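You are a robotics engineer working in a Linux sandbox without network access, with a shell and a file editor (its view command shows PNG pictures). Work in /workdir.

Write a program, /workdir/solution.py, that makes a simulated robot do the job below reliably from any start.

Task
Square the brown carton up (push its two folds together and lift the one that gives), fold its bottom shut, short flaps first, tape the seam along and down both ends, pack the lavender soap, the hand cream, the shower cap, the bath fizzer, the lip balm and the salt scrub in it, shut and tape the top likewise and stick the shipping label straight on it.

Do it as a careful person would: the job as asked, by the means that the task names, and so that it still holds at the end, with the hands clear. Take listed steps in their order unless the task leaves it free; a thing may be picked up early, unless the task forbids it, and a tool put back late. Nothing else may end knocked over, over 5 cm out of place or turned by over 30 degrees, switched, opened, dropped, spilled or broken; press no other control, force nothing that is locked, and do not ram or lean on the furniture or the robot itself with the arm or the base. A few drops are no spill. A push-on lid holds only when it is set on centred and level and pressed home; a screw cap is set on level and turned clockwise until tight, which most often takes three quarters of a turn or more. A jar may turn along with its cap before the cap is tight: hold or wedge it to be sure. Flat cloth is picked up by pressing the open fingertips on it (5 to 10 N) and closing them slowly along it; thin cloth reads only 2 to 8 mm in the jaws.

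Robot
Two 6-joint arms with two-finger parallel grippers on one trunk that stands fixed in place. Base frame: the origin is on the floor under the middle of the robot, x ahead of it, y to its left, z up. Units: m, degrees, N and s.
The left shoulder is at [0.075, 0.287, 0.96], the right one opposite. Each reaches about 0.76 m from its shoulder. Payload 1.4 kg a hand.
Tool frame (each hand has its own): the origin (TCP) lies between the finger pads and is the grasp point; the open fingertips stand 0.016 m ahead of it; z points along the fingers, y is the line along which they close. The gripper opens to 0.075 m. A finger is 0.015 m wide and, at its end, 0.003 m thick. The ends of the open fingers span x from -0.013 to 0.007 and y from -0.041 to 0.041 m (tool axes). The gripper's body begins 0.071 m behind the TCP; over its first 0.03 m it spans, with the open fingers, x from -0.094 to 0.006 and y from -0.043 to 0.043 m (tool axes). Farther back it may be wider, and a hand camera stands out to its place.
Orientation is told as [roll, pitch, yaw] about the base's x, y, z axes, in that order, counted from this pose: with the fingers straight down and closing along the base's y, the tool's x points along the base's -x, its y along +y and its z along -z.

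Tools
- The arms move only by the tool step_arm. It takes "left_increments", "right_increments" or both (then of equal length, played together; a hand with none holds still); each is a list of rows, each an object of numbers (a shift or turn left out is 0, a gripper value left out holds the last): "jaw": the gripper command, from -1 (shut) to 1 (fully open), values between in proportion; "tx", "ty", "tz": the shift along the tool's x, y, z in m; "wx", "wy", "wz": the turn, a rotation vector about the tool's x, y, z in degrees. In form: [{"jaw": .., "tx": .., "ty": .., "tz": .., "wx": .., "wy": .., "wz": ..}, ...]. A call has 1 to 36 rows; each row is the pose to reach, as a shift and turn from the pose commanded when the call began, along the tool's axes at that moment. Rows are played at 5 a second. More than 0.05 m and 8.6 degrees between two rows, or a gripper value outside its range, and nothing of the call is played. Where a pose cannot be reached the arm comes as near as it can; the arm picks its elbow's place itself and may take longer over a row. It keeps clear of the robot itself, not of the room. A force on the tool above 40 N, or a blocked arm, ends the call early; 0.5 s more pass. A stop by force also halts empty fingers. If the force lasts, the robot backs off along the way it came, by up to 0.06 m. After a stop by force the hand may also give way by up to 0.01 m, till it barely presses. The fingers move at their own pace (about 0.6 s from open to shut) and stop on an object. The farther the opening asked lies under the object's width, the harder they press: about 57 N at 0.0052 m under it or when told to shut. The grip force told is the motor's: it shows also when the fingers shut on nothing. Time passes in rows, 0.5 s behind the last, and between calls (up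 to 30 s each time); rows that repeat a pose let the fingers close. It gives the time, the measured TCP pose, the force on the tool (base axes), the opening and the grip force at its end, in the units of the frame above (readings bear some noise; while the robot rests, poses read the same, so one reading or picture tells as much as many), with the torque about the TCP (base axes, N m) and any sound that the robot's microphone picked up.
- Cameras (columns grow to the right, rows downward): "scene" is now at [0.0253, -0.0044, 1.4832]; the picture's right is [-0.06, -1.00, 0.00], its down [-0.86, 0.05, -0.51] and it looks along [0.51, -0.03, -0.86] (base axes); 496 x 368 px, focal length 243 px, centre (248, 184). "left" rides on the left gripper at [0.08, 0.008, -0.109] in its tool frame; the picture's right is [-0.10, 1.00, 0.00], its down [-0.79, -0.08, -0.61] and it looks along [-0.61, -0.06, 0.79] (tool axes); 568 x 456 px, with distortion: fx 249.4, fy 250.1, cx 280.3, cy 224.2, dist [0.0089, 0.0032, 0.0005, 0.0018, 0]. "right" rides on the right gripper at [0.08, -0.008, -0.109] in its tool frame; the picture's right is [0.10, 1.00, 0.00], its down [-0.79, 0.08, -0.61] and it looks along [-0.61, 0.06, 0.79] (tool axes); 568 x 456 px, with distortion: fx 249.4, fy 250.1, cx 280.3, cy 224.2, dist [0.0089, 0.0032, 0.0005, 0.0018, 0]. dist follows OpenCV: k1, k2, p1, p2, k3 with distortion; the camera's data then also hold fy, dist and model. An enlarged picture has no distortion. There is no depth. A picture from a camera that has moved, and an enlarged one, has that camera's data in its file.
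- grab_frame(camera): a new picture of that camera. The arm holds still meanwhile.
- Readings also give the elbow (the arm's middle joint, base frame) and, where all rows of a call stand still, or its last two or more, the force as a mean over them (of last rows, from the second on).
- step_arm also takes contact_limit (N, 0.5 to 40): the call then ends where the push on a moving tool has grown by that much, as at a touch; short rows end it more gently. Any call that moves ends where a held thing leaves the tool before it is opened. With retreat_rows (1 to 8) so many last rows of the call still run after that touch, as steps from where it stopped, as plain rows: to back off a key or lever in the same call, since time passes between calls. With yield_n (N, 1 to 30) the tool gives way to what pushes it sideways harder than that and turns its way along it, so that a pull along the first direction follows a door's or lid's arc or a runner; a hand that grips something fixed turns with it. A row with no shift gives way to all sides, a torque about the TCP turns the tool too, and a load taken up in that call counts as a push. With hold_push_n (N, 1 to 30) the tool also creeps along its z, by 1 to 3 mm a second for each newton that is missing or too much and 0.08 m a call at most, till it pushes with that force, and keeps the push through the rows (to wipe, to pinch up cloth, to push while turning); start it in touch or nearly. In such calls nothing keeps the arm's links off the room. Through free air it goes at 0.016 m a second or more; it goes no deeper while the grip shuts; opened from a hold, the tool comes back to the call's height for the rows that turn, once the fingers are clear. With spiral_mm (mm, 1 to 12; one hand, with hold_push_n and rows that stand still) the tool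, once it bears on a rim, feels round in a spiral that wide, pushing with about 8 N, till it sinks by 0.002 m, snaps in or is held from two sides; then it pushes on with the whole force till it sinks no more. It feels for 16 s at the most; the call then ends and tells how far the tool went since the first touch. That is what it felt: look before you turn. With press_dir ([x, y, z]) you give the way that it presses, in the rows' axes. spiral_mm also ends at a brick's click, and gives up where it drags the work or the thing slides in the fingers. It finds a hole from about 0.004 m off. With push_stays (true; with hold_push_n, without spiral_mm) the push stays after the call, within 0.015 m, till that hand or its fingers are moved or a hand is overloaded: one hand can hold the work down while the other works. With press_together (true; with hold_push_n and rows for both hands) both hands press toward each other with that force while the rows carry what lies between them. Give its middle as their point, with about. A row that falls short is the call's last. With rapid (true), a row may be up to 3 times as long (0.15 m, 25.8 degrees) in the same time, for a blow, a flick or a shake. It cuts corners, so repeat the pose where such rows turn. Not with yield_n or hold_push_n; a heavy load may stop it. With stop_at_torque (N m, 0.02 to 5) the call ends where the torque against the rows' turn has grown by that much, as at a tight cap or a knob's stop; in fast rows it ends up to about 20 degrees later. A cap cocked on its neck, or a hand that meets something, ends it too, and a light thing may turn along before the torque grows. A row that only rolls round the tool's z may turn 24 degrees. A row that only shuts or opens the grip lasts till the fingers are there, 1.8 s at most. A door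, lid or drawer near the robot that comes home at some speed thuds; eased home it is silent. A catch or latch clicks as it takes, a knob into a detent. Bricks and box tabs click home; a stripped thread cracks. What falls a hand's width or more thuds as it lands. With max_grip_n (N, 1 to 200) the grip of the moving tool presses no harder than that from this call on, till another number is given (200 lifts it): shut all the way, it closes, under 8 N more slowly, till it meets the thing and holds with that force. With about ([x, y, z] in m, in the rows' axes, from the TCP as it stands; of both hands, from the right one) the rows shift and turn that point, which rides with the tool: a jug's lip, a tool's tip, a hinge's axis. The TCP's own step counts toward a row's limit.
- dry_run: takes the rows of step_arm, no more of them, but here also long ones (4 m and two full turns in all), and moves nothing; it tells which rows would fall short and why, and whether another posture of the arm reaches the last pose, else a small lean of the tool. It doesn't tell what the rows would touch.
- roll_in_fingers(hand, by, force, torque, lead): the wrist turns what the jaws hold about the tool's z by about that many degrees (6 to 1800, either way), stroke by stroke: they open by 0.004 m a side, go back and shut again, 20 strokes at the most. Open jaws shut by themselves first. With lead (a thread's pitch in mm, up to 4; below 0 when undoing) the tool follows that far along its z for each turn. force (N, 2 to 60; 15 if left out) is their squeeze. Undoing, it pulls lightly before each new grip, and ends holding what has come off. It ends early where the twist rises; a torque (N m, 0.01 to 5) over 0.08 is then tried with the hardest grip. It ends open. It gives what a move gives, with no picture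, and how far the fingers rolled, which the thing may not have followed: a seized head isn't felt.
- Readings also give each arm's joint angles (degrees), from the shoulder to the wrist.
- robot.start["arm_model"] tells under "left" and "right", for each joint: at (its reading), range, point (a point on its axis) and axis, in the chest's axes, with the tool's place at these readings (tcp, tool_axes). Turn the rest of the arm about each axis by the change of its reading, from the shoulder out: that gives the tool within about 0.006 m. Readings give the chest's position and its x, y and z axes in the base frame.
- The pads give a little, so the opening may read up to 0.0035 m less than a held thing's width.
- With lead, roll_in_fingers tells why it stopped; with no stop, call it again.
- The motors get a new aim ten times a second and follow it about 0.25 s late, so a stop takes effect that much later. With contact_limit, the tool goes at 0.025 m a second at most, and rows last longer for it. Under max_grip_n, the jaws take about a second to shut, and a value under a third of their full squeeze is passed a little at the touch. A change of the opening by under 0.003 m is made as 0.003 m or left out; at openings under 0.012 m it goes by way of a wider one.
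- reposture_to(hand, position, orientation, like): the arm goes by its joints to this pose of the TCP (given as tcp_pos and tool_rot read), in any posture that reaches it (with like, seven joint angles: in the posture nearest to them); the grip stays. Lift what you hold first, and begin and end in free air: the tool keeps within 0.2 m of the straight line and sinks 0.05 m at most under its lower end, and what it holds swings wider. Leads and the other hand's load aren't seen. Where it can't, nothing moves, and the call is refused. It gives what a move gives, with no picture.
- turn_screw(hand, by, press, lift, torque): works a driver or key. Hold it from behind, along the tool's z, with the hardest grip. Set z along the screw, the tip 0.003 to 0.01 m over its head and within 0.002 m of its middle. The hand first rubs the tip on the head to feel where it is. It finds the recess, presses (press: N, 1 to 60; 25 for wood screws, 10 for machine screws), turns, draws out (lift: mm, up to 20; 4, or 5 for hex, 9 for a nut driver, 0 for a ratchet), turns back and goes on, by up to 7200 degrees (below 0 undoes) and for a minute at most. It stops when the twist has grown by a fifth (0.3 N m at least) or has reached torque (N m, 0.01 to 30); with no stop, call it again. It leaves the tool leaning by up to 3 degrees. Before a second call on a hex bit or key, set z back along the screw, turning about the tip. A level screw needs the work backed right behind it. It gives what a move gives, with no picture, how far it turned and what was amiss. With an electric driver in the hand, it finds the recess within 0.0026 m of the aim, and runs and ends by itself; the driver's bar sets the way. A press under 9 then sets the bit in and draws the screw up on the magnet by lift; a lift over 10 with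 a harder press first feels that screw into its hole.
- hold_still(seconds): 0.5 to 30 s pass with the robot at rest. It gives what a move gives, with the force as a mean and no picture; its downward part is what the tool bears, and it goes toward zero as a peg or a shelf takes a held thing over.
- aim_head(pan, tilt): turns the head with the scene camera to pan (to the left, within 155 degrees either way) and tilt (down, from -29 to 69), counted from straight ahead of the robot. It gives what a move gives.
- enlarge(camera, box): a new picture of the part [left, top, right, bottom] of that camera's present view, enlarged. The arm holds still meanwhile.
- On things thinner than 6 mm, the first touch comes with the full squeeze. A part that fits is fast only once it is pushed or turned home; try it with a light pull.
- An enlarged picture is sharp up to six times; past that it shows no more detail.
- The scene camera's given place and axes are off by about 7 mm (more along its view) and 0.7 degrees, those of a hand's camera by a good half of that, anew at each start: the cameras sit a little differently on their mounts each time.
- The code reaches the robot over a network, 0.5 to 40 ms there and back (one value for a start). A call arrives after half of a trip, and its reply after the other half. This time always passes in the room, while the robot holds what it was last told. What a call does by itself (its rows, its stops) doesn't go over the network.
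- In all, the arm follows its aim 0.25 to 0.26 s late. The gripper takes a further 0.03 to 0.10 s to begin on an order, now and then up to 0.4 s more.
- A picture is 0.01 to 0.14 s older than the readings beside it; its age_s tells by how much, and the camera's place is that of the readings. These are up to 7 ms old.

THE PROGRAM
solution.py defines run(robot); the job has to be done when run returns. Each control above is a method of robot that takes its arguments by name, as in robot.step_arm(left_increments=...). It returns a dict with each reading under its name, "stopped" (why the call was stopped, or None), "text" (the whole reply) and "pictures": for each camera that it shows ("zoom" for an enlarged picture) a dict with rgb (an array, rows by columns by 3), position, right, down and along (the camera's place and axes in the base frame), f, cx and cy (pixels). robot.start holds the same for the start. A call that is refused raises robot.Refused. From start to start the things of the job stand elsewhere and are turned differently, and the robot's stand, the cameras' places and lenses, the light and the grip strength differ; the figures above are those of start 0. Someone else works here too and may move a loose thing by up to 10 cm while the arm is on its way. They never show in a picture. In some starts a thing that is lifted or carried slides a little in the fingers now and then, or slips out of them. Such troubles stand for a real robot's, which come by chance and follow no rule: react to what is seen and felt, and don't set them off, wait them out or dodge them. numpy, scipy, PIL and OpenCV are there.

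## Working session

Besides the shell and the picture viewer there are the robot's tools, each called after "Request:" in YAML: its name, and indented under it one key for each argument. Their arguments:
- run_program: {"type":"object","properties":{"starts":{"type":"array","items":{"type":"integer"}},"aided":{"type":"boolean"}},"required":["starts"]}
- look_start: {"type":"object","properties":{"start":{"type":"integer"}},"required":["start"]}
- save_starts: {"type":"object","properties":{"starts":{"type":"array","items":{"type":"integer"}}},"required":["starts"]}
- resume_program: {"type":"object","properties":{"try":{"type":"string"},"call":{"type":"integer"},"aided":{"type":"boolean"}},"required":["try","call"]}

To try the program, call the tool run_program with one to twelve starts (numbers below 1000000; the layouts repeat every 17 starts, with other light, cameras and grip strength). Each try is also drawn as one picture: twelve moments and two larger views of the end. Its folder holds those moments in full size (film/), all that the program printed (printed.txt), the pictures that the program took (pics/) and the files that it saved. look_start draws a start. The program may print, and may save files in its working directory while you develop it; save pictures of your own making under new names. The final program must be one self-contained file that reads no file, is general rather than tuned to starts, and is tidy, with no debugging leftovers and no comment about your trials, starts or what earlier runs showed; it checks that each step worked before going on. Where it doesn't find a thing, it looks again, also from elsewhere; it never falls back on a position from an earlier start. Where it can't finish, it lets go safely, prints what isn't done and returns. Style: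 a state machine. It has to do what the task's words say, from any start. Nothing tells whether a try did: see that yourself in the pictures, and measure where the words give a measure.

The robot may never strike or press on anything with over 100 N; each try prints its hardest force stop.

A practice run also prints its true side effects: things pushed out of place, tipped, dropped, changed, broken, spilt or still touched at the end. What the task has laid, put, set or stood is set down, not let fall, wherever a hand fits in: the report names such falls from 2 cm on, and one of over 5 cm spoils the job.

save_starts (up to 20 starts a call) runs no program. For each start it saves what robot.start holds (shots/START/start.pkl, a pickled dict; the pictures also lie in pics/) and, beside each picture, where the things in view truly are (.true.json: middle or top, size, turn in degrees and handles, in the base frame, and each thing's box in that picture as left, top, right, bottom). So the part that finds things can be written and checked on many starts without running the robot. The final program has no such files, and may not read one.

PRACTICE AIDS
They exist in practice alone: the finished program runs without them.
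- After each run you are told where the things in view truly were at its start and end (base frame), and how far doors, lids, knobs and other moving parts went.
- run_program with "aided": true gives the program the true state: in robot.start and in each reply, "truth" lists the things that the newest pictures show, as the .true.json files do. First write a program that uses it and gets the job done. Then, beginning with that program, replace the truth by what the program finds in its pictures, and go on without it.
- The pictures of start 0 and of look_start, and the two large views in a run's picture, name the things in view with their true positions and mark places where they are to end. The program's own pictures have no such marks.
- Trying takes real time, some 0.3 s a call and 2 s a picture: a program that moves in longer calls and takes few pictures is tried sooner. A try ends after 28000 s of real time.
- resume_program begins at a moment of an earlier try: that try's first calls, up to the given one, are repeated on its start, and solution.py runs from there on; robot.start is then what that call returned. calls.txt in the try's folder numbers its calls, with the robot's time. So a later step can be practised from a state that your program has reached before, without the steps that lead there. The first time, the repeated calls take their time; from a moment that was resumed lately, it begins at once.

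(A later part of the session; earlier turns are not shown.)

```bash
cd /workdir; cut -c1-180 runs/080_start12/log.txt | grep -v "^\[[0-9]*\] \[\|hover\|heard" | head -120; cat runs/080_start12/printed.txt
```

```text
== far_flap call 719 t 951 cpu 2
   trace left 0.8 24/24 26/16 27/17 29/20 31/23 33/26 35/29 38/29 41/18 46/17 37/13 39/12 41/12 41/12
   choose pinch right 116 room 43 clear 60 apart 51
   pinch (np.float64(-0.05500000000000001), 30, 90)
   choose off_flap right 6 room 36 clear 60 apart 60
      [721] see carton: 416 71 37 90 -3 4 72 -3 r0.66 n376 | true 412 70 37 90 -4 4 70 -3
[724] pinch r [418 -23 893] e[-1  1  0] 0d F[ 0 -1 -4] w3
   choose pinch left 273 room 51 clear 60 apart 60
   pinch (np.float64(0.0049999999999999906), 0, -90)
   choose off_flap left 6 room 16 clear 60 apart 60
      [726] see carton: 416 71 37 90 -3 4 71 -0 r0.64 n308 | true 412 69 37 90 -4 4 70 -0
[729] pinch l [365 130 893] e[0 1 0] 0d F[ 1  0 -2] w2
[730] splay l [ -5  87 151] e[-1  0  1] 0d F[-3  3 -6] w2 | r [-55 -75 154] e[1 0 1] 1d F[-5  1 -5] w2
      [731] snap 412 69 37 90 -4 -12 70 -0
[732] splay l [ -5  97 149] e[ 0 -1  2] 0d F[-2  0 -8] w2 | r [-53 -76 154] e[ 2 -1  1] 1d F[6 0 0] w2
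      [733] snap 412 69 37 90 -4 -23 70 -0
[734] splay l [ -5  96 149] e[ 0 -1  2] 0d F[ 0  0 -8] w2 | r [-53 -75 154] e[2 1 1] 1d F[-4  1 -4] w2
      [735] snap 412 69 37 90 -4 -24 70 0
[736] splay l [ -5  83 152] e[0 0 0] 1d F[ 2 -4 -5] w2 | r [-54 -75 154] e[2 1 1] 0d F[3 0 0] w2
      [737] snap 412 70 37 90 -4 -6 70 -0
   choose off_flap left 6 room 24 clear 60 apart 60
   trace left 0.6 29/20 30/12 32/13 33/17 34/20 36/23 38/27 41/31 44/16 48/20 37/25 41/16 43/12 43/12
   check  left room [29. 30. 32. 33. 34. 36. 38. 41.] apart [57 52 48 45 44 42 41 42]
[746] 13 l [ 98 -35 152] e[-4  3 -3] 1d F[-6  4  0] w0 | r [-58 -74 154] e[-2  1  1] 1d F[-3  0 -6] w2
      [749] snap 408 68 37 90 30 -6 70 -0
[750] 45 l [ 77 -41 144] e[ 3 -3  3] 1d F[-5  2 -3] w0 | r [-59 -74 153] e[-3  1  0] 1d F[ 1  0 -2] w2
[751] 60 l [ 64 -41 132] e[ 1 -3  2] 0d F[-3  2 -3] w0 | r [-59 -75 153] e[-4  1  0] 1d F[ 0 -1 -8] w2
[752] 75 l [ 58 -35 121] e[ 2 -5  4] 2d F[-4  3 -2] w0 | r [-59 -75 153] e[-3  0  0] 1d F[ 8 -1 -1] w2
[754] 105 l [52 -6 86] e[-4 -2 -2] 1d F[-1  4 -2] w0 | r [-59 -75 153] e[-3  1  0] 1d F[ 4  0 -5] w3
[756] 131 l [64 -1 67] e[-1 -1  1] 0d F[ 3  2 -4] w0 | r [-57 -75 152] e[-2  1 -1] 0d F[ 0 -2 -5] w3
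      [757] snap 409 71 38 90 132 nan 70 -0
   choose off_flap right 6 room 37 clear 60 apart 60
      [764] see carton: 420 73 37 90 69 -7 68 -2 r0.60 n419 (190) (188) | true 416 73 36 90 67 -6 70 nan
== right_flap call 764 t 999 cpu 9
   choose plan_edge right 68 room 11 clear 15 apart 13
      [767] see carton: 420 74 36 90 69 -6 86 0 r0.70 n175 | true 416 73 36 90 67 -6 70 -2
[770] bar l [59 19 99] e[ 1 -3  4] 1d F[-1 -1 -4] w0 | r [ 58 -37 217] e[-5  0 -1] 1d F[ 1 -1 -1] w0
      [771] snap 416 73 36 90 99 -6 nan -2
[780] 24 l [59 19 99] e[ 1 -3  4] 1d F[ 0 -1 -4] w0 | r [ 59   7 186] e[-3 11  9] 5d F[ -1  -5 -18] w0
   choose leave left 2 room 17 clear -2 apart 15
[785] 52 l [ 58 278 242] e[ 0  0 -2] 0d F[1 0 1] w0 | r [ 60  27 149] e[-3  1 -6] 1d F[ 1 -2 -5] w0
      [786] snap 416 72 36 90 89 -6 87 64
[789] 86 l [ 59 278 242] e[ 0  0 -2] 0d F[-1  1  1] w0 | r [ 62  39 113] e[-1 -3 11] 1d F[  8   3 -28] w0
      [790] snap 416 73 36 90 89 -6 89 84
      [794] see carton: 421 79 38 90 89 -6 82 42 r0.64 n374 (184) (185) | true 418 78 38 90 88 -6 84 42
== left_flap call 794 t 1045 cpu 15
   choose plan_edge left 367 room 27 clear 21 apart 60
      [796] see carton: 421 79 38 90 90 -6 84 42 r0.64 n338 | true 418 78 38 90 88 -6 84 42
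[805] 24 l [  6  13 184] e[-1 -5 10] 3d F[ -2  -1 -17] w0 | r [-347 -251  245] e[ 0 -3  1] 0d F[0 1 0] w0
[808] 52 l [  6 -14 157] e[ 0 -2  5] 2d F[ 0 -1 -6] w0 | r [-347 -251  245] e[ 0 -3  1] 0d F[-1  0  0] w0
      [809] snap 418 78 38 90 87 54 88 41
[812] 86 l [  6 -28 110] e[0 1 7] 1d F[  2  -4 -14] w0 | r [-347 -251  245] e[ 0 -3  1] 0d F[0 0 0] w0
      [813] snap 418 78 38 90 90 90 90 41
      [817] see carton: 421 78 38 90 88 48 87 42 r0.71 n311 (173) (174) | true 418 78 38 90 87 46 88 41
== tape call 817 t 1073 cpu 20
   choose shut_long right 28 room 26 clear 17 apart 35
   trace left 0.0 27/42 27/39 26/36 26/32 26/28 26/24 26/19
      [819] see carton: 421 79 38 90 89 48 87 42 r0.72 n201 | true 418 78 38 90 87 46 88 41
[823] shut l [-47  19 108] e[ 3 -2 -1] 1d F[ 0  5 -7] w0 | r [-346 -251  245] e[ 0 -3  1] 0d F[ 0  1 -1] w0
      [824] snap 424 73 39 90 90 90 90 41
[829] shut l [-48  19 108] e[ 2 -2 -1] 1d F[-2  4 -5] w0 | r [ 54   6 113] e[0 5 0] 2d F[  0  -1 -19] w65
      [830] snap 423 73 39 90 90 90 90 90
   choose back_off left 14 room 26 clear 20 apart 39
      [835] see tape gun: 506 512 -55 r0.85 n173 | true 506 514 -55
[841] gun l [439 559 751] e[-1  0  1] 0d F[1 2 1] w22
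   slip [-5 -1] -3.6 rate [ 0.84 73.  ] roller [-2  0  7]
   choose bring_gun left 1 room 13 clear 32 apart 60
   slip [-9 -3] -8.3 rate [ 0.84 74.  ] roller [-4  0 17]
      [855] see tape gun: 507 509 -55 r0.84 n150 | true 506 511 -55
[862] gun l [440 557 750] e[-1  1  0] 0d F[2 2 0] w22
   slip [-3  0] -2.3 rate [ 0.84 72.  ] roller [0 0 4]
   choose bring_gun left 1 room 13 clear 32 apart 60
   slip [-4 -1] -3.1 rate [ 0.84 72.  ] roller [-1  0  6]
      [875] snap 424 74 39 90 90 90 nan 90
      [885] snap 424 74 39 90 90 90 nan 90
   choose holding_pose right 2070 room 37 clear 15 apart 60
      [910] snap 424 74 39 90 90 90 90 90
   whole True
      [925] see carton: 426 74 39 90 90 90 90 90 r0.54 n271 | true 424 74 39 90 90 90 90 nan
      [926] see carton: 426 74 39 90 90 90 90 90 r0.54 n542 (209) (210) | true 424 74 39 90 90 90 90 nan
   choose look_from left 328 room 14 clear 44 apart 60
   tape [0.52 0.51 0.5  0.49 0.47 0.46 0.45 0.46 0.46 0.46 0.45 0.44] [1.03 1.05 1.05 1.05 1.04 1.03 1.03 1.03 1.05 1.03 1.03 1.01]
   tape [0.51 0.48 0.49] [1.38 1.28 1.27]
   tape [0.38 0.4  0.42] [1.09 1.08 1.08]
== peel call 929 t 1233 cpu 31
   choose label_grip left 1 room 16 clear 21 apart 60
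   label grip (36, 4)
      [931] see label feeder: 637 335 -9 r0.81 n157 | true 640 334 -9
[935] at label l [-40   1  77] e[1 1 3] 1d F[ 2  1 -1] w28
[936] raised l [-39  -1  84] e[-1 -1 -3] 1d F[1 0 2] w28
      [937] snap 424 74 39 90 90 90 nan nan
[938] label l [-35  -1  93] e[ 3 -1  6] 1d F[ 0  0 -2] w0
      [939] snap 424 74 39 90 90 90 nan nan
      [941] snap 424 74 39 90 90 90 nan nan
   label 661 347 -9 78 near 637 335 -9 [ 0.61 94.  ] 0.54 [ 0.416  0.104 39.   ]
== label call 943 t 1250 cpu 32
      [945] see carton: 427 74 39 90 90 90 90 90 r0.63 n105 | true 424 74 39 90 90 90 90 90
      [948] snap 424 74 39 90 90 90 90 90
[952] laid l [-40   1  15] e[2 1 6] 2d F[-1 -2 -3] w0
      [953] snap 423 73 39 90 90 90 90 90
      [956] snap 424 73 39 90 nan 90 90 90
== rub call 956 t 1261 cpu 33
      [959] see carton: 426 74 39 90 90 90 90 90 r0.54 n271 | true 424 73 39 90 90 90 90 nan
      [960] see carton: 426 74 39 90 90 90 90 90 r0.56 n542 (218) (221) | true 424 73 39 90 90 90 90 nan
   label 406 99 40 106 near 405 100 39 [ 0.99 94.  ] 2.58 [ 0.406  0.099 39.   ]
   choose rub_label left 0 room 36 clear 60 apart 60
   choose rub_label left 0 room 36 clear 60 apart 60
   choose holding_pose right 1392 room 27 clear 20 apart 31
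      [963] see carton: 426 74 39 90 90 90 90 90 r0.53 n265 | true 424 73 39 90 90 90 90 90
      [964] see carton: 426 74 39 90 90 90 90 90 r0.52 n530 (196) (195) | true 424 73 39 90 90 90 90 90
[974] rubbed l [-43  -1   3] e[ 7 -1  3] 2d F[-5  1 -6] w16 | r [  1 -85   1] e[-9  5 -3] 3d F[  6   5 -26] w0
[982] rubbed l [-55   2   2] e[-5  2  2] 1d F[-1 -1 -3] w50 | r [  1 -85   1] e[-8  5 -3] 3d F[  6   3 -27] w0
      [987] see carton: 425 73 39 90 90 90 90 90 r0.53 n271 | true 423 72 39 90 90 90 90 nan
      [988] see carton: 426 73 39 90 90 90 90 90 r0.54 n542 (210) (211) | true 423 72 39 90 90 90 90 nan
   label 406 98 39 106 near 405 99 39 [ 0.99 94.  ] 2.58 [ 0.406  0.099 39.   ]
== tidy call 989 t 1303 cpu 39
   move gun 507 509 -55 -> 518 511 -8 2 1.16
      [991] see tape gun: 508 506 -56 r0.71 n155 | true 506 509 -56
[996] gun l [411 599 750] e[1 1 0] 0d F[-3 -1 -2] w22
      [1004] see tape gun: 515 509 -9 r0.79 n172 | true 514 510 -9
The job is done.
```

View /workdir/runs/080_start12/film.png

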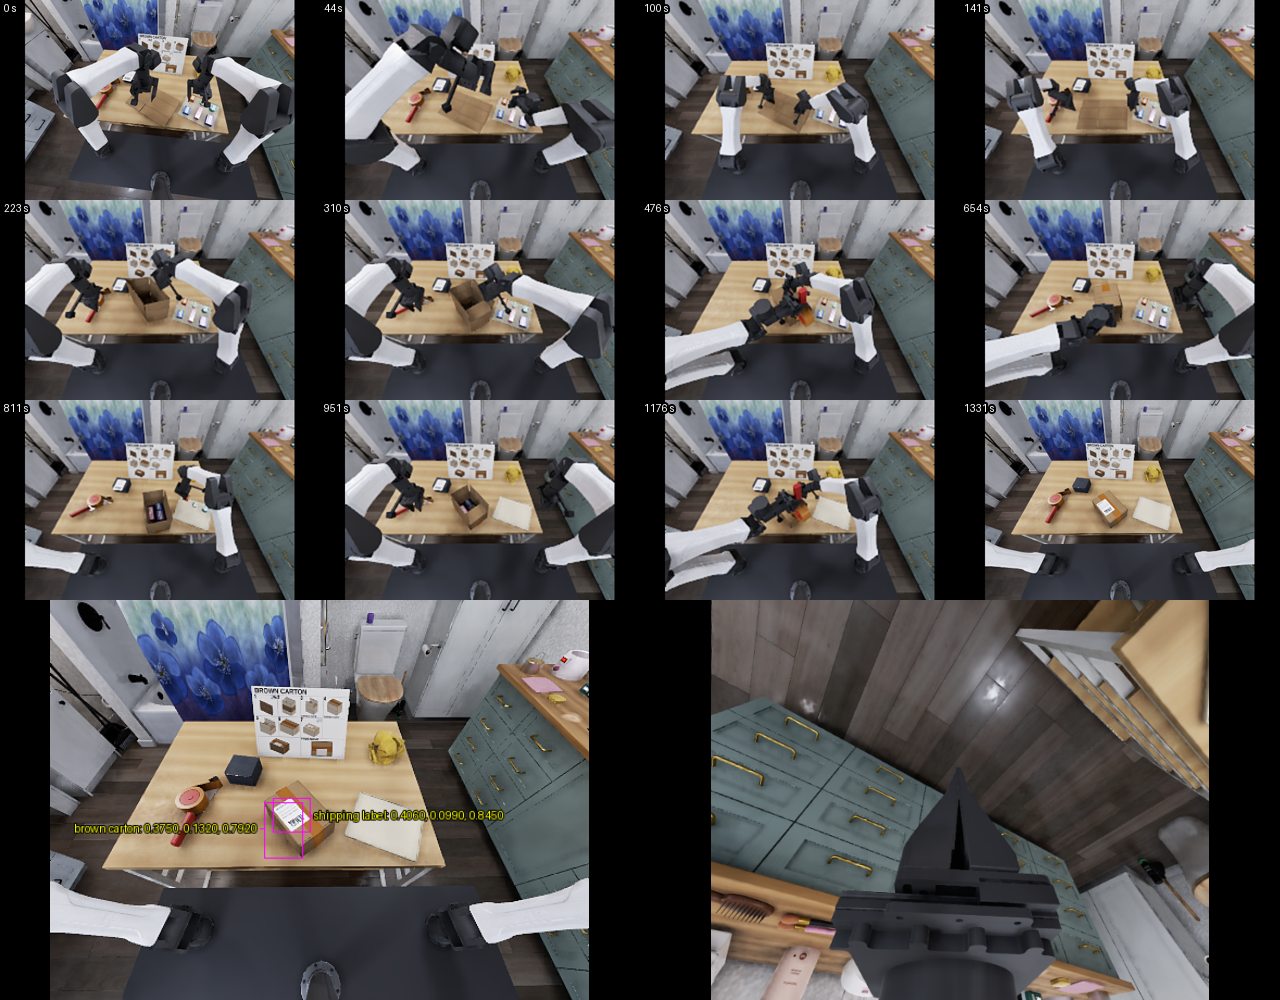

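```bash
cd /workdir; rm -rf src_080; cp -r src src_080
```

```text
(no output)
```

Request:
run_program:
  starts: [30,31,33,21]
  aided: true

```text
start 30: the program ran to its end; ended at 1177 s after 883 calls; force stops 0; side effects: none; picture: runs/081_start30/film.png
truly, at the start (base frame, m): lavender soap middle [0.334, -0.327, 0.758], turned 3.0 degrees; brown carton inside top [0.386, 0.16, 0.818], turned -85.0 degrees; hand cream middle [0.348, -0.242, 0.759], turned -3.0 degrees; shower cap middle [0.327, -0.157, 0.757], turned 3.0 degrees; bath fizzer middle [0.442, -0.156, 0.762], turned -3.0 degrees; lip balm middle [0.451, -0.241, 0.754], turned 0.0 degrees; salt scrub middle [0.438, -0.323, 0.762], turned 0.0 degrees; shipping label middle [0.588, 0.37, 0.815], turned -93.0 degrees; brown carton front bottom flap middle [0.342, 0.157, 0.742], turned to 0.0 degrees (shut 90.0, open 0.0); brown carton left bottom flap middle [0.343, 0.192, 0.748], turned to 0.0 degrees (shut 90.0, open 0.0); brown carton back bottom flap middle [0.354, 0.007, 0.751], turned to 0.0 degrees (shut 90.0, open 0.0); brown carton left wall middle [0.428, 0.199, 0.748], turned to 2.0 degrees (shut 90.0, open 0.0); brown carton back wall middle [0.443, 0.014, 0.751], turned to 178.0 degrees (shut 90.0, open 0.0); brown carton left top flap middle [0.512, 0.206, 0.748], turned to 0.0 degrees (shut 90.0, open 0.0); brown carton front top flap middle [0.519, 0.171, 0.742], turned to 0.0 degrees (shut 90.0, open 0.0); brown carton back top flap middle [0.531, 0.022, 0.751], turned to 0.0 degrees (shut 90.0, open 0.0)
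truly, at the end (base frame, m): brown carton middle [0.367, 0.114, 0.792], turned 37.0 degrees; shipping label middle [0.401, 0.084, 0.845], turned -53.0 degrees; red tape gun middle [0.42, 0.536, 0.769], turned -3.0 degrees
truly, parts that move: brown carton front bottom flap turns from 90 (shut) to 0 (open) degrees: 0 at the start, -2 to 90.3 on the way, 90 at the end; brown carton left bottom flap turns from 90 (shut) to 0 (open) degrees: 0 at the start, -0.9 to 127.3 on the way, 89.7 at the end; brown carton back bottom flap turns from 90 (shut) to 0 (open) degrees: 0 at the start, -11.8 to 90.3 on the way, 90 at the end; brown carton left wall turns from 90 (shut) to 0 (open) degrees: 2 at the start, 2 to 135 on the way, 89 at the end; brown carton back wall turns from 90 (shut) to 0 (open) degrees: 178 at the start, 45 to 178 on the way, 91 at the end; brown carton left top flap turns from 90 (shut) to 0 (open) degrees: 0 at the start, -2.3 to 136.2 on the way, 90 at the end; brown carton front top flap turns from 90 (shut) to 0 (open) degrees: 0 at the start, -1.3 to 90.3 on the way, 90.3 at the end; brown carton back top flap turns from 90 (shut) to 0 (open) degrees: 0 at the start, -0.8 to 90.3 on the way, 90.3 at the end
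The job is done.

start 31: the program ran to its end; ended at 1049 s after 723 calls; force stops 0; side effects: none; picture: runs/081_start31/film.png
truly, at the start (base frame, m): lavender soap middle [0.478, -0.328, 0.758], turned 44.0 degrees; brown carton inside top [0.393, 0.274, 0.818], turned -96.0 degrees; hand cream middle [0.433, -0.254, 0.759], turned 38.0 degrees; shower cap middle [0.363, -0.203, 0.757], turned 44.0 degrees; bath fizzer middle [0.45, -0.128, 0.762], turned 38.0 degrees; lip balm middle [0.511, -0.187, 0.754], turned 41.0 degrees; salt scrub middle [0.555, -0.257, 0.762], turned 41.0 degrees; shipping label middle [0.636, 0.352, 0.815], turned -94.0 degrees; brown carton back bottom flap middle [0.335, 0.129, 0.751], turned to 0.0 degrees (shut 90.0, open 0.0); brown carton right bottom flap middle [0.335, 0.094, 0.744], turned to -0.0 degrees (shut 90.0, open 0.0); brown carton back wall middle [0.423, 0.121, 0.751], turned to 178.0 degrees (shut 90.0, open 0.0); brown carton front bottom flap middle [0.349, 0.278, 0.742], turned to 0.0 degrees (shut 90.0, open 0.0); brown carton right wall middle [0.42, 0.085, 0.744], turned to 2.0 degrees (shut 90.0, open 0.0); brown carton left bottom flap middle [0.357, 0.313, 0.748], turned to 0.0 degrees (shut 90.0, open 0.0); brown carton left wall middle [0.441, 0.305, 0.748], turned to 2.0 degrees (shut 90.0, open 0.0); brown carton back top flap middle [0.512, 0.112, 0.751], turned to 0.0 degrees (shut 90.0, open 0.0)
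truly, at the end (base frame, m): brown carton middle [0.615, 0.083, 0.792], turned -25.0 degrees; lavender soap middle [0.561, -0.033, 0.759], turned -26.0 degrees; brown carton inside top [0.582, 0.014, 0.748], turned -25.0 degrees; hand cream middle [0.606, 0.012, 0.761], turned -35.0 degrees; lip balm middle [0.576, -0.001, 0.763], turned -33.0 degrees; salt scrub middle [0.56, -0.263, 0.762], turned 41.0 degrees; shipping label middle [0.636, 0.352, 0.815], turned -94.0 degrees
truly, parts that move: brown carton back bottom flap turns from 90 (shut) to 0 (open) degrees: 0 at the start, -17 to 90.3 on the way, 90.1 at the end; brown carton right bottom flap turns from 90 (shut) to 0 (open) degrees: -0 at the start, -0 to 128.5 on the way, 89.8 at the end; brown carton back wall turns from 90 (shut) to 0 (open) degrees: 178 at the start, 45 to 178 on the way, 91.5 at the end; brown carton front bottom flap turns from 90 (shut) to 0 (open) degrees: 0 at the start, -1.3 to 90.3 on the way, 90.1 at the end; brown carton right wall turns from 90 (shut) to 0 (open) degrees: 2 at the start, 2 to 135 on the way, 88.5 at the end; brown carton left bottom flap turns from 90 (shut) to 0 (open) degrees: 0 at the start, -0.1 to 129.5 on the way, 89.8 at the end; brown carton left wall turns from 90 (shut) to 0 (open) degrees: 2 at the start, 2 to 135 on the way, 88.5 at the end; brown carton back top flap turns from 90 (shut) to 0 (open) degrees: 0 at the start, -9.1 to 1.5 on the way, -0.8 at the end
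Trouble with laying the tape gun ready: something has slipped from the left hand
Trouble with packing: stopped in row 2 (right hand): the force on the tool changed by as much as was asked; the commanded pose now lies on the row's line, as far along as the tool got
Trouble while starting afresh: the carton is not to be found
Trouble with packing: stopped in row 3 (right hand): the force on the tool changed by as much as was asked; the commanded pose now lies on the row's line, as far along as the tool got
Trouble with packing: the salt scrub is not seen where it should be
Trouble while starting afresh: the carton is not to be found
Trouble with packing: a pose is out of reach of the right arm
Trouble with packing: a pose is out of reach of the right arm
Not done: packing, and all that comes after it.

start 33: the program ran to its end; ended at 754 s after 552 calls; force stops 0; side effects: none; picture: runs/081_start33/film.png
truly, at the start (base frame, m): lavender soap middle [0.476, -0.424, 0.758], turned 40.0 degrees; brown carton inside top [0.413, 0.119, 0.818], turned -63.0 degrees; hand cream middle [0.437, -0.347, 0.759], turned 34.0 degrees; shower cap middle [0.37, -0.291, 0.757], turned 40.0 degrees; bath fizzer middle [0.462, -0.222, 0.762], turned 34.0 degrees; lip balm middle [0.52, -0.285, 0.754], turned 37.0 degrees; salt scrub middle [0.558, -0.358, 0.762], turned 37.0 degrees; shipping label middle [0.643, 0.271, 0.815], turned -85.0 degrees; gift tray middle [0.465, -0.326, 0.745], turned 37.0 degrees; brown carton left bottom flap middle [0.361, 0.132, 0.748], turned to 0.0 degrees (shut 90.0, open 0.0); brown carton right bottom flap middle [0.46, -0.065, 0.744], turned to -0.0 degrees (shut 90.0, open 0.0); brown carton back bottom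 flap middle [0.441, -0.035, 0.751], turned to 0.0 degrees (shut 90.0, open 0.0); brown carton front bottom flap middle [0.374, 0.099, 0.742], turned to 0.0 degrees (shut 90.0, open 0.0); brown carton left wall middle [0.437, 0.17, 0.748], turned to 2.0 degrees (shut 90.0, open 0.0); brown carton back wall middle [0.52, 0.005, 0.751], turned to 178.0 degrees (shut 90.0, open 0.0); brown carton left top flap middle [0.513, 0.208, 0.748], turned to 0.0 degrees (shut 90.0, open 0.0)
truly, at the end (base frame, m): brown carton middle [0.473, -0.003, 0.866], turned -108.0 degrees; lavender soap middle [0.476, -0.424, 0.758], turned 40.0 degrees; hand cream middle [0.437, -0.347, 0.759], turned 34.0 degrees; shower cap middle [0.37, -0.291, 0.757], turned 40.0 degrees; bath fizzer middle [0.462, -0.222, 0.762], turned 34.0 degrees; lip balm middle [0.52, -0.285, 0.754], turned 37.0 degrees; salt scrub middle [0.558, -0.358, 0.762], turned 37.0 degrees; shipping label middle [0.643, 0.271, 0.815], turned -85.0 degrees
truly, parts that move: brown carton left bottom flap turns from 90 (shut) to 0 (open) degrees: 0 at the start, 0 to 126.9 on the way, 88.3 at the end; brown carton right bottom flap turns from 90 (shut) to 0 (open) degrees: -0 at the start, -0 to 125.1 on the way, 88.5 at the end; brown carton back bottom flap turns from 90 (shut) to 0 (open) degrees: 0 at the start, -18.6 to 90.3 on the way, 63.9 at the end; brown carton front bottom flap turns from 90 (shut) to 0 (open) degrees: 0 at the start, -24.1 to 90.3 on the way, 59.6 at the end; brown carton left wall turns from 90 (shut) to 0 (open) degrees: 2 at the start, 2 to 135 on the way, 89.1 at the end; brown carton back wall turns from 90 (shut) to 0 (open) degrees: 178 at the start, 45 to 178 on the way,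 91.1 at the end; brown carton left top flap turns from 90 (shut) to 0 (open) degrees: 0 at the start, -0.7 to 0 on the way, -0.6 at the end; brown carton back top flap turns from 90 (shut) to 0 (open) degrees: 0 at the start, -0.2 to 0.5 on the way, 0 at the end
Trouble with folding the second short flap: the flap is caught
Trouble with taping the seam: the roller does not meet the carton
Trouble with taping the seam: the roller does not meet the carton
Trouble with taping the seam: the roller does not meet the carton
Trouble while starting afresh: there is no free way for the left arm
Not done: taping the seam, and all that comes after it.

start 21: the program ran to its end; ended at 1212 s after 917 calls; force stops 0; side effects: none; picture: runs/081_start21/film.png
truly, at the start (base frame, m): lavender soap middle [0.269, -0.281, 0.758], turned -87.0 degrees; brown carton inside top [0.338, 0.045, 0.818], turned -84.0 degrees; hand cream middle [0.354, -0.296, 0.759], turned -93.0 degrees; shower cap middle [0.439, -0.276, 0.757], turned -87.0 degrees; bath fizzer middle [0.439, -0.391, 0.762], turned -93.0 degrees; lip balm middle [0.354, -0.399, 0.754], turned -90.0 degrees; salt scrub middle [0.272, -0.386, 0.762], turned -90.0 degrees; shipping label middle [0.536, 0.187, 0.815], turned -80.0 degrees; brown carton front bottom flap middle [0.294, 0.041, 0.742], turned to 0.0 degrees (shut 90.0, open 0.0); brown carton left bottom flap middle [0.294, 0.076, 0.748], turned to 0.0 degrees (shut 90.0, open 0.0); brown carton back bottom flap middle [0.309, -0.108, 0.751], turned to 0.0 degrees (shut 90.0, open 0.0); gift tray middle [0.354, -0.331, 0.745], turned -90.0 degrees; brown carton left wall middle [0.379, 0.084, 0.748], turned to 2.0 degrees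 (shut 90.0, open 0.0); brown carton back wall middle [0.397, -0.1, 0.751], turned to 178.0 degrees (shut 90.0, open 0.0); brown carton back top flap middle [0.485, -0.091, 0.751], turned to 0.0 degrees (shut 90.0, open 0.0); brown carton left top flap middle [0.463, 0.093, 0.748], turned to 0.0 degrees (shut 90.0, open 0.0)
truly, at the end (base frame, m): brown carton middle [0.362, 0.057, 0.792], turned 32.0 degrees; shipping label middle [0.384, 0.023, 0.845], turned -57.0 degrees
truly, parts that move: brown carton front bottom flap turns from 90 (shut) to 0 (open) degrees: 0 at the start, -1.5 to 90.3 on the way, 90 at the end; brown carton left bottom flap turns from 90 (shut) to 0 (open) degrees: 0 at the start, 0 to 130 on the way, 89.7 at the end; brown carton back bottom flap turns from 90 (shut) to 0 (open) degrees: 0 at the start, -20.9 to 90.3 on the way, 90 at the end; brown carton left wall turns from 90 (shut) to 0 (open) degrees: 2 at the start, 2 to 135 on the way, 89 at the end; brown carton back wall turns from 90 (shut) to 0 (open) degrees: 178 at the start, 45 to 178 on the way, 91 at the end; brown carton back top flap turns from 90 (shut) to 0 (open) degrees: 0 at the start, -1.4 to 90.3 on the way, 90.3 at the end; brown carton left top flap turns from 90 (shut) to 0 (open) degrees: 0 at the start, -3.3 to 136.3 on the way, 90 at the end; brown carton front top flap turns from 90 (shut) to 0 (open) degrees: 0 at the start, -1.4 to 90.3 on the way, 90.2 at the end
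Trouble with packing: the shower cap has moved
The job is done.
```

```bash
cd /workdir; for d in runs/081_*; do echo "--- $d"; grep -n "TROUBLE\|leant\|stopped\|out of reach\|splay l\|splay r" $d/log.txt | cut -c1-170; done
```

```text
--- runs/081_start21
308:TROUBLE pack the shower cap has moved
--- runs/081_start30
--- runs/081_start31
87:   call 166 | stopped in row 7 (left hand): the held thing left the tool; the commanded pose is now the measured one
88:TROUBLE ready_gun something has slipped from the left hand
303:   call 491 | stopped in row 2 (right hand): CONTACT
304:TROUBLE pack stopped in row 2 (right hand): the force on the tool changed by as much as was asked; the commanded pose now lies on the row's line, as far along as the 
321:TROUBLE recover review the carton is not to be found
352:   call 557 | stopped in row 3 (right hand): CONTACT
353:TROUBLE pack stopped in row 3 (right hand): the force on the tool changed by as much as was asked; the commanded pose now lies on the row's line, as far along as the 
414:TROUBLE pack the salt scrub is not seen where it should be
430:TROUBLE recover review the carton is not to be found
448:TROUBLE pack a pose is out of reach of the right arm
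465:TROUBLE pack a pose is out of reach of the right arm
--- runs/081_start33
131:TROUBLE far_flap the flap is caught
158:[281] splay l [ -6  88 225] e[1 0 1] 0d F[ 0  4 -4] w3 | r [-54 -74 224] e[0 1 0] 0d F[-2  1 -8] w3
160:[283] splay l [ -6  98 222] e[0 1 1] 1d F[-1  1 -7] w3 | r [-53 -73 225] e[1 2 0] 0d F[ 2  0 -1] w3
162:[285] splay l [ -6  98 222] e[0 0 1] 0d F[ 1  1 -6] w3 | r [-54 -75 225] e[0 0 0] 0d F[ 2 -1  0] w3
164:[287] splay l [ -6  82 225] e[ 0 -1  0] 1d F[ 2 -3 -2] w3 | r [-53 -75 224] e[1 0 0] 1d F[ 0  0 -5] w3
221:TROUBLE tape the roller does not meet the carton
259:TROUBLE tape the roller does not meet the carton
296:TROUBLE tape the roller does not meet the carton
299:TROUBLE recover let_go there is no free way for the left arm
```

```bash
cd /workdir; sed -n '284,360p' runs/081_start31/log.txt | cut -c1-190
```

```text
      [459] see carton: 385 25 38 90 -6 2 1 0 r0.70 n430 (238) (28) | true 381 24 38 90 -6 1 0 0
== pack call 459 t 622 cpu 99
   choose pick right 50 room 31 clear 10 apart 60
lavender soap (0.0, 0, 10)
      [461] see lavender soap: 476 -326 44 0 0 0 r0.93 n91 | true 478 -328 44
[464] grip r [22  2 -9] e[-1  2 -2] 1d F[0 0 0] w48
   squeeze 28.8
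      [466] see carton: 385 25 38 90 -6 2 2 0 r0.71 n434 | true 381 24 38 90 -6 1 nan 0
   choose way_in right 7 room 15 clear 2 apart 60
   way (5, 0.04) [17. 17. 15. 15. 19.]
      [468] see carton: 384 26 38 90 -5 2 -1 42 r0.71 n305 | true 381 24 38 90 -6 1 0 0
[476] over r [ 19 -29  61] e[0 0 0] 0d F[-5 -1  1] w48
[483] down r [ 21 -28  25] e[2 1 5] 0d F[ 1 -1 -1] w48
      [484] snap 381 24 38 90 nan nan nan 0
   above slot 6
== pack call 487 t 656 cpu 103
   choose pick right 58 room 57 clear 11 apart 60
hand cream (0.0, 0, 18)
      [489] see hand cream: 433 -252 38 0 0 0 r0.88 n96 | true 433 -254 38
   call 491 | stopped in row 2 (right hand): CONTACT
TROUBLE pack stopped in row 2 (right hand): the force on the tool changed by as much as was asked; the commanded pose now lies on the row's line, as far along as the tool got
[491]  l [300 328 984] e[ 0 -2  0] 1d F[0 0 0] w34 | r [ 442 -245  782] e[0 0 0] 0d F[ 0  2 -7] w55
   choose back_off right 0 room 55 clear 28 apart 60
      [496] see label feeder: 634 349 -5 r0.80 n203 | true 636 352 -4
      [497] see carton: 381 39 38 90 12 87 -2 47 r0.05 n310 | true 369 -51 38 90 nan nan nan nan
      [498] see carton: 396 -59 39 90 85 4 -11 29 r0.26 n822 (-131) (86) | true 369 -51 38 90 nan nan nan nan
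      [499] see carton: 398 -57 38 90 86 4 -13 29 r0.28 n410 | true 369 -51 38 90 nan nan nan nan
      [500] see carton: 450 162 -4 90 -6 12 -1 42 r0.05 n347 | true 369 -51 38 90 nan nan nan nan
   choose look_from left 810 room 32 clear 20 apart 60
      [503] see carton: 409 -79 43 90 12 91 -8 46 r0.36 n508 | true 369 -51 38 90 nan 1 nan nan
      [504] see carton: 414 -84 42 90 13 94 -9 51 r0.35 n520 | true 369 -51 38 90 nan nan nan nan
   choose look_from left 137 room 28 clear 60 apart 60
      [507] see carton: 381 -73 39 90 0 3 3 30 r0.28 n571 | true 369 -51 38 90 -6 1 nan nan
      [508] see carton: 375 93 13 90 -24 76 -1 88 r0.10 n660 | true 369 -51 38 90 nan nan nan nan
   choose look_from right 1460 room 34 clear 29 apart 60
      [511] see carton: 379 -71 39 90 -0 4 3 28 r0.25 n744 | true 346 -21 38 90 -6 1 nan -3
      [512] see carton: 363 133 4 90 92 89 1 57 r0.14 n795 | true 333 -3 37 90 nan nan nan nan
TROUBLE recover review the carton is not to be found
      [513] see carton: 403 40 28 90 92 -12 94 42 r0.24 n365 | true 333 -3 37 90 nan nan nan nan
      [514] see carton: 337 -2 37 90 -6 1 0 -1 r0.68 n826 (-69) (434) | true 333 -3 37 90 nan nan nan nan
      [515] see tray: 458 -229 41 r0.81 n127 
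      [516] see leaflet: 816 57 13 r0.83 n240 
      [517] see hand cream: 433 -253 38 0 0 0 r0.93 n124 | true 433 -254 38
      [518] see salt scrub: 553 -255 0 0 0 0 r0.82 n67 | true 555 -257 41
      [519] see shower cap: 364 -206 42 0 0 0 r0.86 n96 | true 364 -206 42
      [520] see bath fizzer: 443 -143 -46 0 0 0 r0.49 n78 | true 454 -157 37
      [521] see bath fizzer: 454 -156 -52 0 0 0 r0.93 n176 (53) (137) | true 454 -157 37
      [522] see lip balm: 510 -185 0 0 0 0 r0.65 n53 | true 511 -187 41
      [523] see lip balm: 506 -185 0 0 0 0 r0.68 n102 (53) (54) | true 511 -187 41
      [524] see tape gun: 524 501 -58 r0.83 n277 
== pack call 524 t 729 cpu 158
   choose pick right 58 room 57 clear 11 apart 60
hand cream (0.0, 0, 18)
      [526] see hand cream: 432 -253 37 0 0 0 r0.81 n96 | true 433 -254 38
[529] grip r [11 -1 -7] e[ 1 -1 -1] 0d F[ 0  0 -2] w31
   squeeze 13.8
      [531] see carton: 337 -2 37 90 -6 1 -0 -1 r0.64 n437 | true 333 -3 37 90 nan nan -1 -1
   choose way_in right 5 room 30 clear -0 apart 60
   way (5, 0) [30. 35. 38. 42. 44.]
      [533] see carton: 337 -2 37 90 -5 1 0 1 r0.66 n318 | true 333 -3 37 90 -6 0 -1 -1
[542] over r [35 35 62] e[-1  0  1] 0d F[-3 -1  0] w31
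[549] down r [36 35 22] e[0 0 3] 0d F[ 2  1 -2] w31
      [550] snap 333 -3 37 90 nan 0 nan nan
   above slot 4
== pack call 553 t 787 cpu 162
   choose pick right 69 room 29 clear 9 apart 60
shower cap (0.0, 0, 30)
      [555] see shower cap: 378 -208 41 0 0 0 r0.97 n79 | true 392 -216 40
   call 557 | stopped in row 3 (right hand): CONTACT
TROUBLE pack stopped in row 3 (right hand): the force on the tool changed by as much as was asked; the commanded pose now lies on the row's line, as far along as the tool got
[557]  l [100 618 983] e[ 0 -2 -1] 1d F[0 1 2] w34 | r [ 377 -212  770] e[0 0 0] 0d F[0 0 0] w67
   choose back_off right 11 room 33 clear 20 apart 60
      [562] see label feeder: 634 349 -4 r0.81 n203 | true 636 352 -4
      [563] see carton: 337 -2 37 90 -6 1 -0 -1 r0.64 n438 | true 333 -3 37 90 nan nan nan nan
      [564] see tray: 465 -228 41 r0.81 n126 
      [565] see leaflet: 816 57 13 r0.82 n240 
      [566] see salt scrub: 559 -254 0 0 0 0 r0.82 n67 | true 562 -256 41
```

```bash
cd /workdir; sed -n '96,134p;196,262p' runs/081_start33/log.txt | cut -c1-190
```

```text
== near_flap call 190 t 231 cpu 42
   trace right 2.1 36/48 43/28 44/22 46/18 47/16 48/14 49/11 50/8 50/19 49/15 46/15 55/12 58/10 45/10
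   choose pinch left 17 room 13 clear 60 apart 23
   pinch (np.float64(-0.085), -10, -90)
   choose off_flap left 0 room 15 clear 60 apart 60
      [192] see carton: 438 22 33 71 1 1 0 -5 r0.63 n485 | true 437 22 33 72 0 0 -0 -4
[195] pinch l [491 142 968] e[0 0 2] 0d F[ 4 -1  0] w3
      [201] see carton: 403 7 33 75 1 0 -0 -5 r0.65 n482 (243) (243) | true 401 7 34 76 0 -1 -0 -4
   trace right 2.4 38/46 43/28 45/22 46/18 48/16 49/14 48/12 49/10 49/21 48/16 59/18 53/16 40/11 44/10
   check  right room [37. 43. 45. 46. 48. 49. 48. 52.] apart [60 60 60 52 44 35 38 25]
[208] 13 l [ 83  76 228] e[ 2 -1  0] 0d F[ 0 -3  2] w3 | r [-102   38  226] e[ 0  0 -1] 0d F[ 6  0 -1] w32
      [211] snap 421 18 34 91 0 -1 31 -4
[212] 45 l [ 84  76 227] e[ 3 -1 -1] 1d F[-4  1 -5] w3 | r [-78  39 212] e[-5  1 -2] 1d F[ 6  0 -3] w32
[214] 60 l [ 85  75 227] e[ 3 -2 -1] 1d F[-6  3 -6] w3 | r [-64  41 205] e[-1  3  1] 1d F[ 2 -2 -5] w0
[215] 75 l [ 85  74 227] e[ 4 -3 -1] 2d F[-5  3 -4] w3 | r [-53  30 194] e[3 1 4] 1d F[ 3 -2 -4] w0
[217] 105 l [ 84  76 227] e[ 3 -1 -2] 1d F[ 0 -2 -1] w3 | r [-55   2 162] e[ 2 -2  0] 1d F[ 3  0 -2] w0
[219] 131 l [ 78  80 227] e[-3  3 -1] 2d F[ 0 -1 -2] w3 | r [-63  -3 140] e[ 2 -3  0] 1d F[-6  0 -4] w0
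      [220] snap 404 14 32 87 0 -1 125 -4
   choose off_flap left 2 room 16 clear 60 apart 60
      [227] see carton: 406 12 32 85 1 -0 62 -4 r0.70 n501 (272) (278) | true 403 13 32 86 0 -1 65 -4
== far_flap call 227 t 280 cpu 53
   trace left 1.2 15/28 16/16 18/16 19/19 20/22 22/25 24/28 27/27 30/17 35/16 26/13 17/21 19/14 30/13
   choose pinch right 114 room 36 clear 60 apart 43
   pinch (np.float64(-0.05500000000000001), 25, 90)
   choose off_flap right 6 room 29 clear 60 apart 60
      [229] see carton: 405 12 32 85 1 -0 64 -5 r0.68 n488 | true 403 13 32 86 0 -1 65 -4
[232] pinch r [390 -85 965] e[-3  0 -1] 0d F[-2 -1 -1] w3
      [238] see carton: 418 14 33 89 1 -1 62 -0 r0.68 n474 (250) (249) | true 415 14 34 89 0 -1 64 -0
   trace left 0.7 16/25 17/16 18/16 19/19 20/22 22/25 24/28 27/32 30/17 35/20 27/21 27/18 30/13 31/13
   check  left room [16. 17. 18. 19. 20. 22. 24. 27.] apart [59 52 48 45 44 43 44 43]
[247] 13 l [103 -37 226] e[ 1  1 -1] 0d F[-6  4  0] w0 | r [-59 -74 224] e[-2  1 -2] 1d F[ 2  0 -5] w3
      [250] snap 407 10 34 93 25 -1 64 0
[251] 45 l [ 77 -40 216] e[ 4 -2  1] 1d F[-6  2 -4] w0 | r [-61 -75 224] e[-5  0 -2] 1d F[ 7  0 -3] w3
[252] 60 l [ 68 -46 210] e[ 5 -8  6] 2d F[-5  2 -4] w0 | r [-62 -74 223] e[-5  2 -2] 1d F[ 8  1 -6] w3
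[253] 75 l [ 67 -43 205] e[ 11 -14  15] 5d F[-6  1 -9] w0 | r [-62 -76 223] e[-6  0 -3] 1d F[ 9  0 -6] w3
TROUBLE far_flap the flap is caught
[254]  l [553  58 961] e[ 1  1 -1] 0d F[ 5 -2  2] w0 | r [406 -85 963] e[0 0 0] 0d F[ 5  2 -6] w3
   choose back_off right 17 room 22 clear 7 apart 60
      [259] see label feeder: 639 268 5 r0.90 n205 | true 643 271 5
      [355] snap 420 1 34 90 86 43 86 32
[358] 86 l [  7 -34 185] e[ 1 -6  8] 3d F[  3   0 -13] w0 | r [-285 -222  241] e[ 0  0 -3] 0d F[0 0 0] w0
      [359] snap 419 5 34 89 90 90 90 32
      [363] see carton: 419 5 34 88 90 47 85 32 r0.72 n397 (228) (203) | true 417 5 34 89 nan 45 86 32
== tape call 363 t 460 cpu 86
   choose shut_long right 28 room 31 clear 17 apart 29
   trace left 0.0 46/43 46/39 47/35 47/31 46/26 45/21 44/16
      [365] see carton: 419 6 34 87 89 44 85 31 r0.73 n285 | true 417 5 34 89 87 45 86 32
[369] shut l [-49  20 183] e[ 1 -1  1] 1d F[ 0 -2 -9] w0 | r [-286 -211  241] e[ 0  0 -3] 0d F[ 0 -1 -1] w0
      [370] snap 425 -2 35 89 90 90 90 32
[378] shut l [-50  20 182] e[ 0 -1  0] 1d F[ 1 -1 -7] w0 | r [ 53   4 185] e[-1  3 -1] 1d F[  1   0 -19] w66
      [379] snap 425 -2 35 89 90 90 90 90
   choose back_off left 8 room 46 clear 20 apart 42
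      [384] see tape gun: 513 446 -56 r0.81 n177 | true 512 444 -55
[387] gun l [447 494 749] e[ 0  1 -1] 0d F[ 1  1 -2] w22
   slip [-9 -1] -5.3 rate [ 0.82 74.  ] roller [-1  0  7]
   choose bring_gun left 0 room 29 clear 60 apart 60
   slip [-5  0] -1.4 rate [ 0.79 73.  ] roller [ 0  0 -1]
[396] ('hover', (np.float64(-0.1435), 0.1345, 0)) l [-144    1  134] e[ 0  1 -1] 0d F[-1 -3  1] w22 | r [ 51   2 185] e[-3  1 -1] 1d F[  0   1 -18] w66
[397] [-0.126  0.134  0.   ] l [-123    0  135] e[3 0 0] 1d F[4 2 1] w22 | r [ 51   2 185] e[-3  1 -1] 1d F[  0   0 -18] w66
[398] [-0.126  0.134  0.   ] l [-125   -1  135] e[ 1 -1  0] 1d F[ 5 -3  1] w22 | r [ 51   2 185] e[-3  1 -1] 1d F[  0   0 -19] w66
[399] [-0.126  0.134  0.   ] l [-126   -1  135] e[ 0 -1  0] 1d F[ 7  2 -1] w22 | r [ 51   2 185] e[-3  1 -1] 1d F[  0   0 -18] w66
[400] [-0.126  0.134  0.   ] l [-126   -1  136] e[ 0 -1  1] 2d F[ 7  1 -1] w22 | r [ 51   2 185] e[-3  1 -1] 1d F[  0   0 -18] w66
[401] [-0.126  0.134  0.   ] l [-109    1  139] e[17  1  4] 4d F[6 0 2] w22 | r [ 51   2 185] e[-3  1 -1] 1d F[ -1   0 -18] w66
[402] [-0.126  0.134  0.   ] l [-76   3 139] e[33  3  4] 7d F[8 3 0] w22 | r [ 51   2 185] e[-3  1 -1] 1d F[  1  -1 -18] w66
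TROUBLE tape the roller does not meet the carton
[402]  l [355 -35 879] e[26 21  4] 7d F[5 6 0] w22 | r [460  35 925] e[-3 -1 -1] 1d F[  2   0 -18] w66
   choose back_off left 18 room 35 clear -12 apart 33
   choose back_off right 4 room 38 clear 21 apart 60
      [413] see label feeder: 639 268 4 r0.90 n205 | true 643 271 5
      [414] see carton: 455 18 38 77 1 52 90 85 r0.53 n366 | true 466 28 38 90 nan nan nan nan
      [415] see carton: 465 26 38 88 89 72 84 53 r0.70 n770 (265) (420) | true 466 28 38 90 nan nan nan nan
      [416] see tray: 461 -323 37 r0.83 n165 
      [417] see leaflet: 795 29 2 r0.81 n238 
      [418] see lavender soap: 473 -422 40 0 0 0 r0.92 n116 | true 476 -424 40
      [419] see hand cream: 435 -346 34 0 0 0 r0.90 n125 | true 437 -347 34
      [420] see salt scrub: 554 -355 0 0 0 0 r0.80 n67 | true 558 -358 37
      [421] see shower cap: 368 -291 40 0 0 0 r0.89 n98 | true 370 -291 40
      [422] see bath fizzer: 460 -221 -55 0 0 0 r0.92 n88 | true 462 -222 34
      [423] see lip balm: 513 -283 0 0 0 0 r0.66 n58 | true 520 -285 37
      [424] see lip balm: 512 -282 0 0 0 0 r0.64 n116 (56) (57) | true 520 -285 37
      [425] see tape gun: 508 442 -56 r0.82 n275 
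== tape call 425 t 549 cpu 102
   choose shut_long right 28 room 15 clear 17 apart 16
   trace left 0.0 51/40 51/37 51/33 51/29 51/24 50/20 49/16
      [427] see carton: 465 26 38 87 90 69 80 53 r0.75 n266 | true 465 26 38 89 88 53 88 53
[431] shut l [-49  19 183] e[ 1 -2  1] 0d F[ 0 -2 -7] w0 | r [-682 -291  244] e[ 1 -3  0] 1d F[1 1 0] w66
      [432] snap 469 22 38 88 90 90 90 53
[436] shut l [-49  19 182] e[ 1 -2  0] 0d F[-1  2 -7] w0 | r [ 52   6 185] e[-2  5 -1] 1d F[  0  -1 -18] w66
      [437] snap 469 22 38 88 90 90 90 90
   choose back_off left 8 room 52 clear 20 apart 40
      [442] see tape gun: 511 446 -57 r0.82 n178 | true 509 445 -56
[448] gun l [445 497 750] e[-1  2  0] 0d F[2 1 0] w22
   slip [-10   0] -5.5 rate [ 0.81 75.  ] roller [-1  0  8]
   choose bring_gun left 0 room 29 clear 60 apart 60
   slip [-7  0] -2.7 rate [ 0.8 74. ] roller [0 0 2]
[457] ('hover', (np.float64(-0.1435), 0.1245, 0)) l [-143    0  126] e[0 0 1] 0d F[0 1 0] w22 | r [ 52   2 184] e[-2  1 -2] 1d F[  0  -1 -19] w66
[458] [-0.126  0.124  0.   ] l [-124    1  125] e[2 1 0] 1d F[4 4 0] w22 | r [ 52   2 184] e[-2  1 -2] 1d F[  0   0 -20] w66
[459] [-0.126  0.124  0.   ] l [-126    1  125] e[0 1 0] 1d F[5 1 2] w22 | r [ 52   2 184] e[-2  1 -2] 1d F[  1   0 -20] w66
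[460] [-0.126  0.124  0.   ] l [-127    0  124] e[-1  0  0] 1d F[ 5 -3  1] w22 | r [ 52   2 184] e[-2  1 -2] 1d F[  0  -1 -20] w66
[461] [-0.126  0.124  0.   ] l [-127    0  124] e[0 0 0] 1d F[ 8  2 -2] w22 | r [ 52   2 184] e[-2  1 -2] 1d F[  0  -1 -20] w66
[462] [-0.126  0.124  0.   ] l [-111    1  127] e[16  1  2] 4d F[7 3 0] w22 | r [ 52   2 184] e[-2  1 -2] 1d F[  1   0 -18] w66
[463] [-0.126  0.124  0.   ] l [-80   3 128] e[31  3  4] 7d F[ 7 -1  0] w22 | r [ 52   2 184] e[-2  1 -2] 1d F[  0   0 -19] w66
TROUBLE tape the roller does not meet the carton
[463]  l [400 -20 868] e[23 22  4] 7d F[6 4 0] w22 | r [505  59 924] e[-2  0 -2] 1d F[  0   0 -19] w66
   choose back_off left 3 room 27 clear -19 apart 37
   choose back_off right 11 room 23 clear 19 apart 60
```

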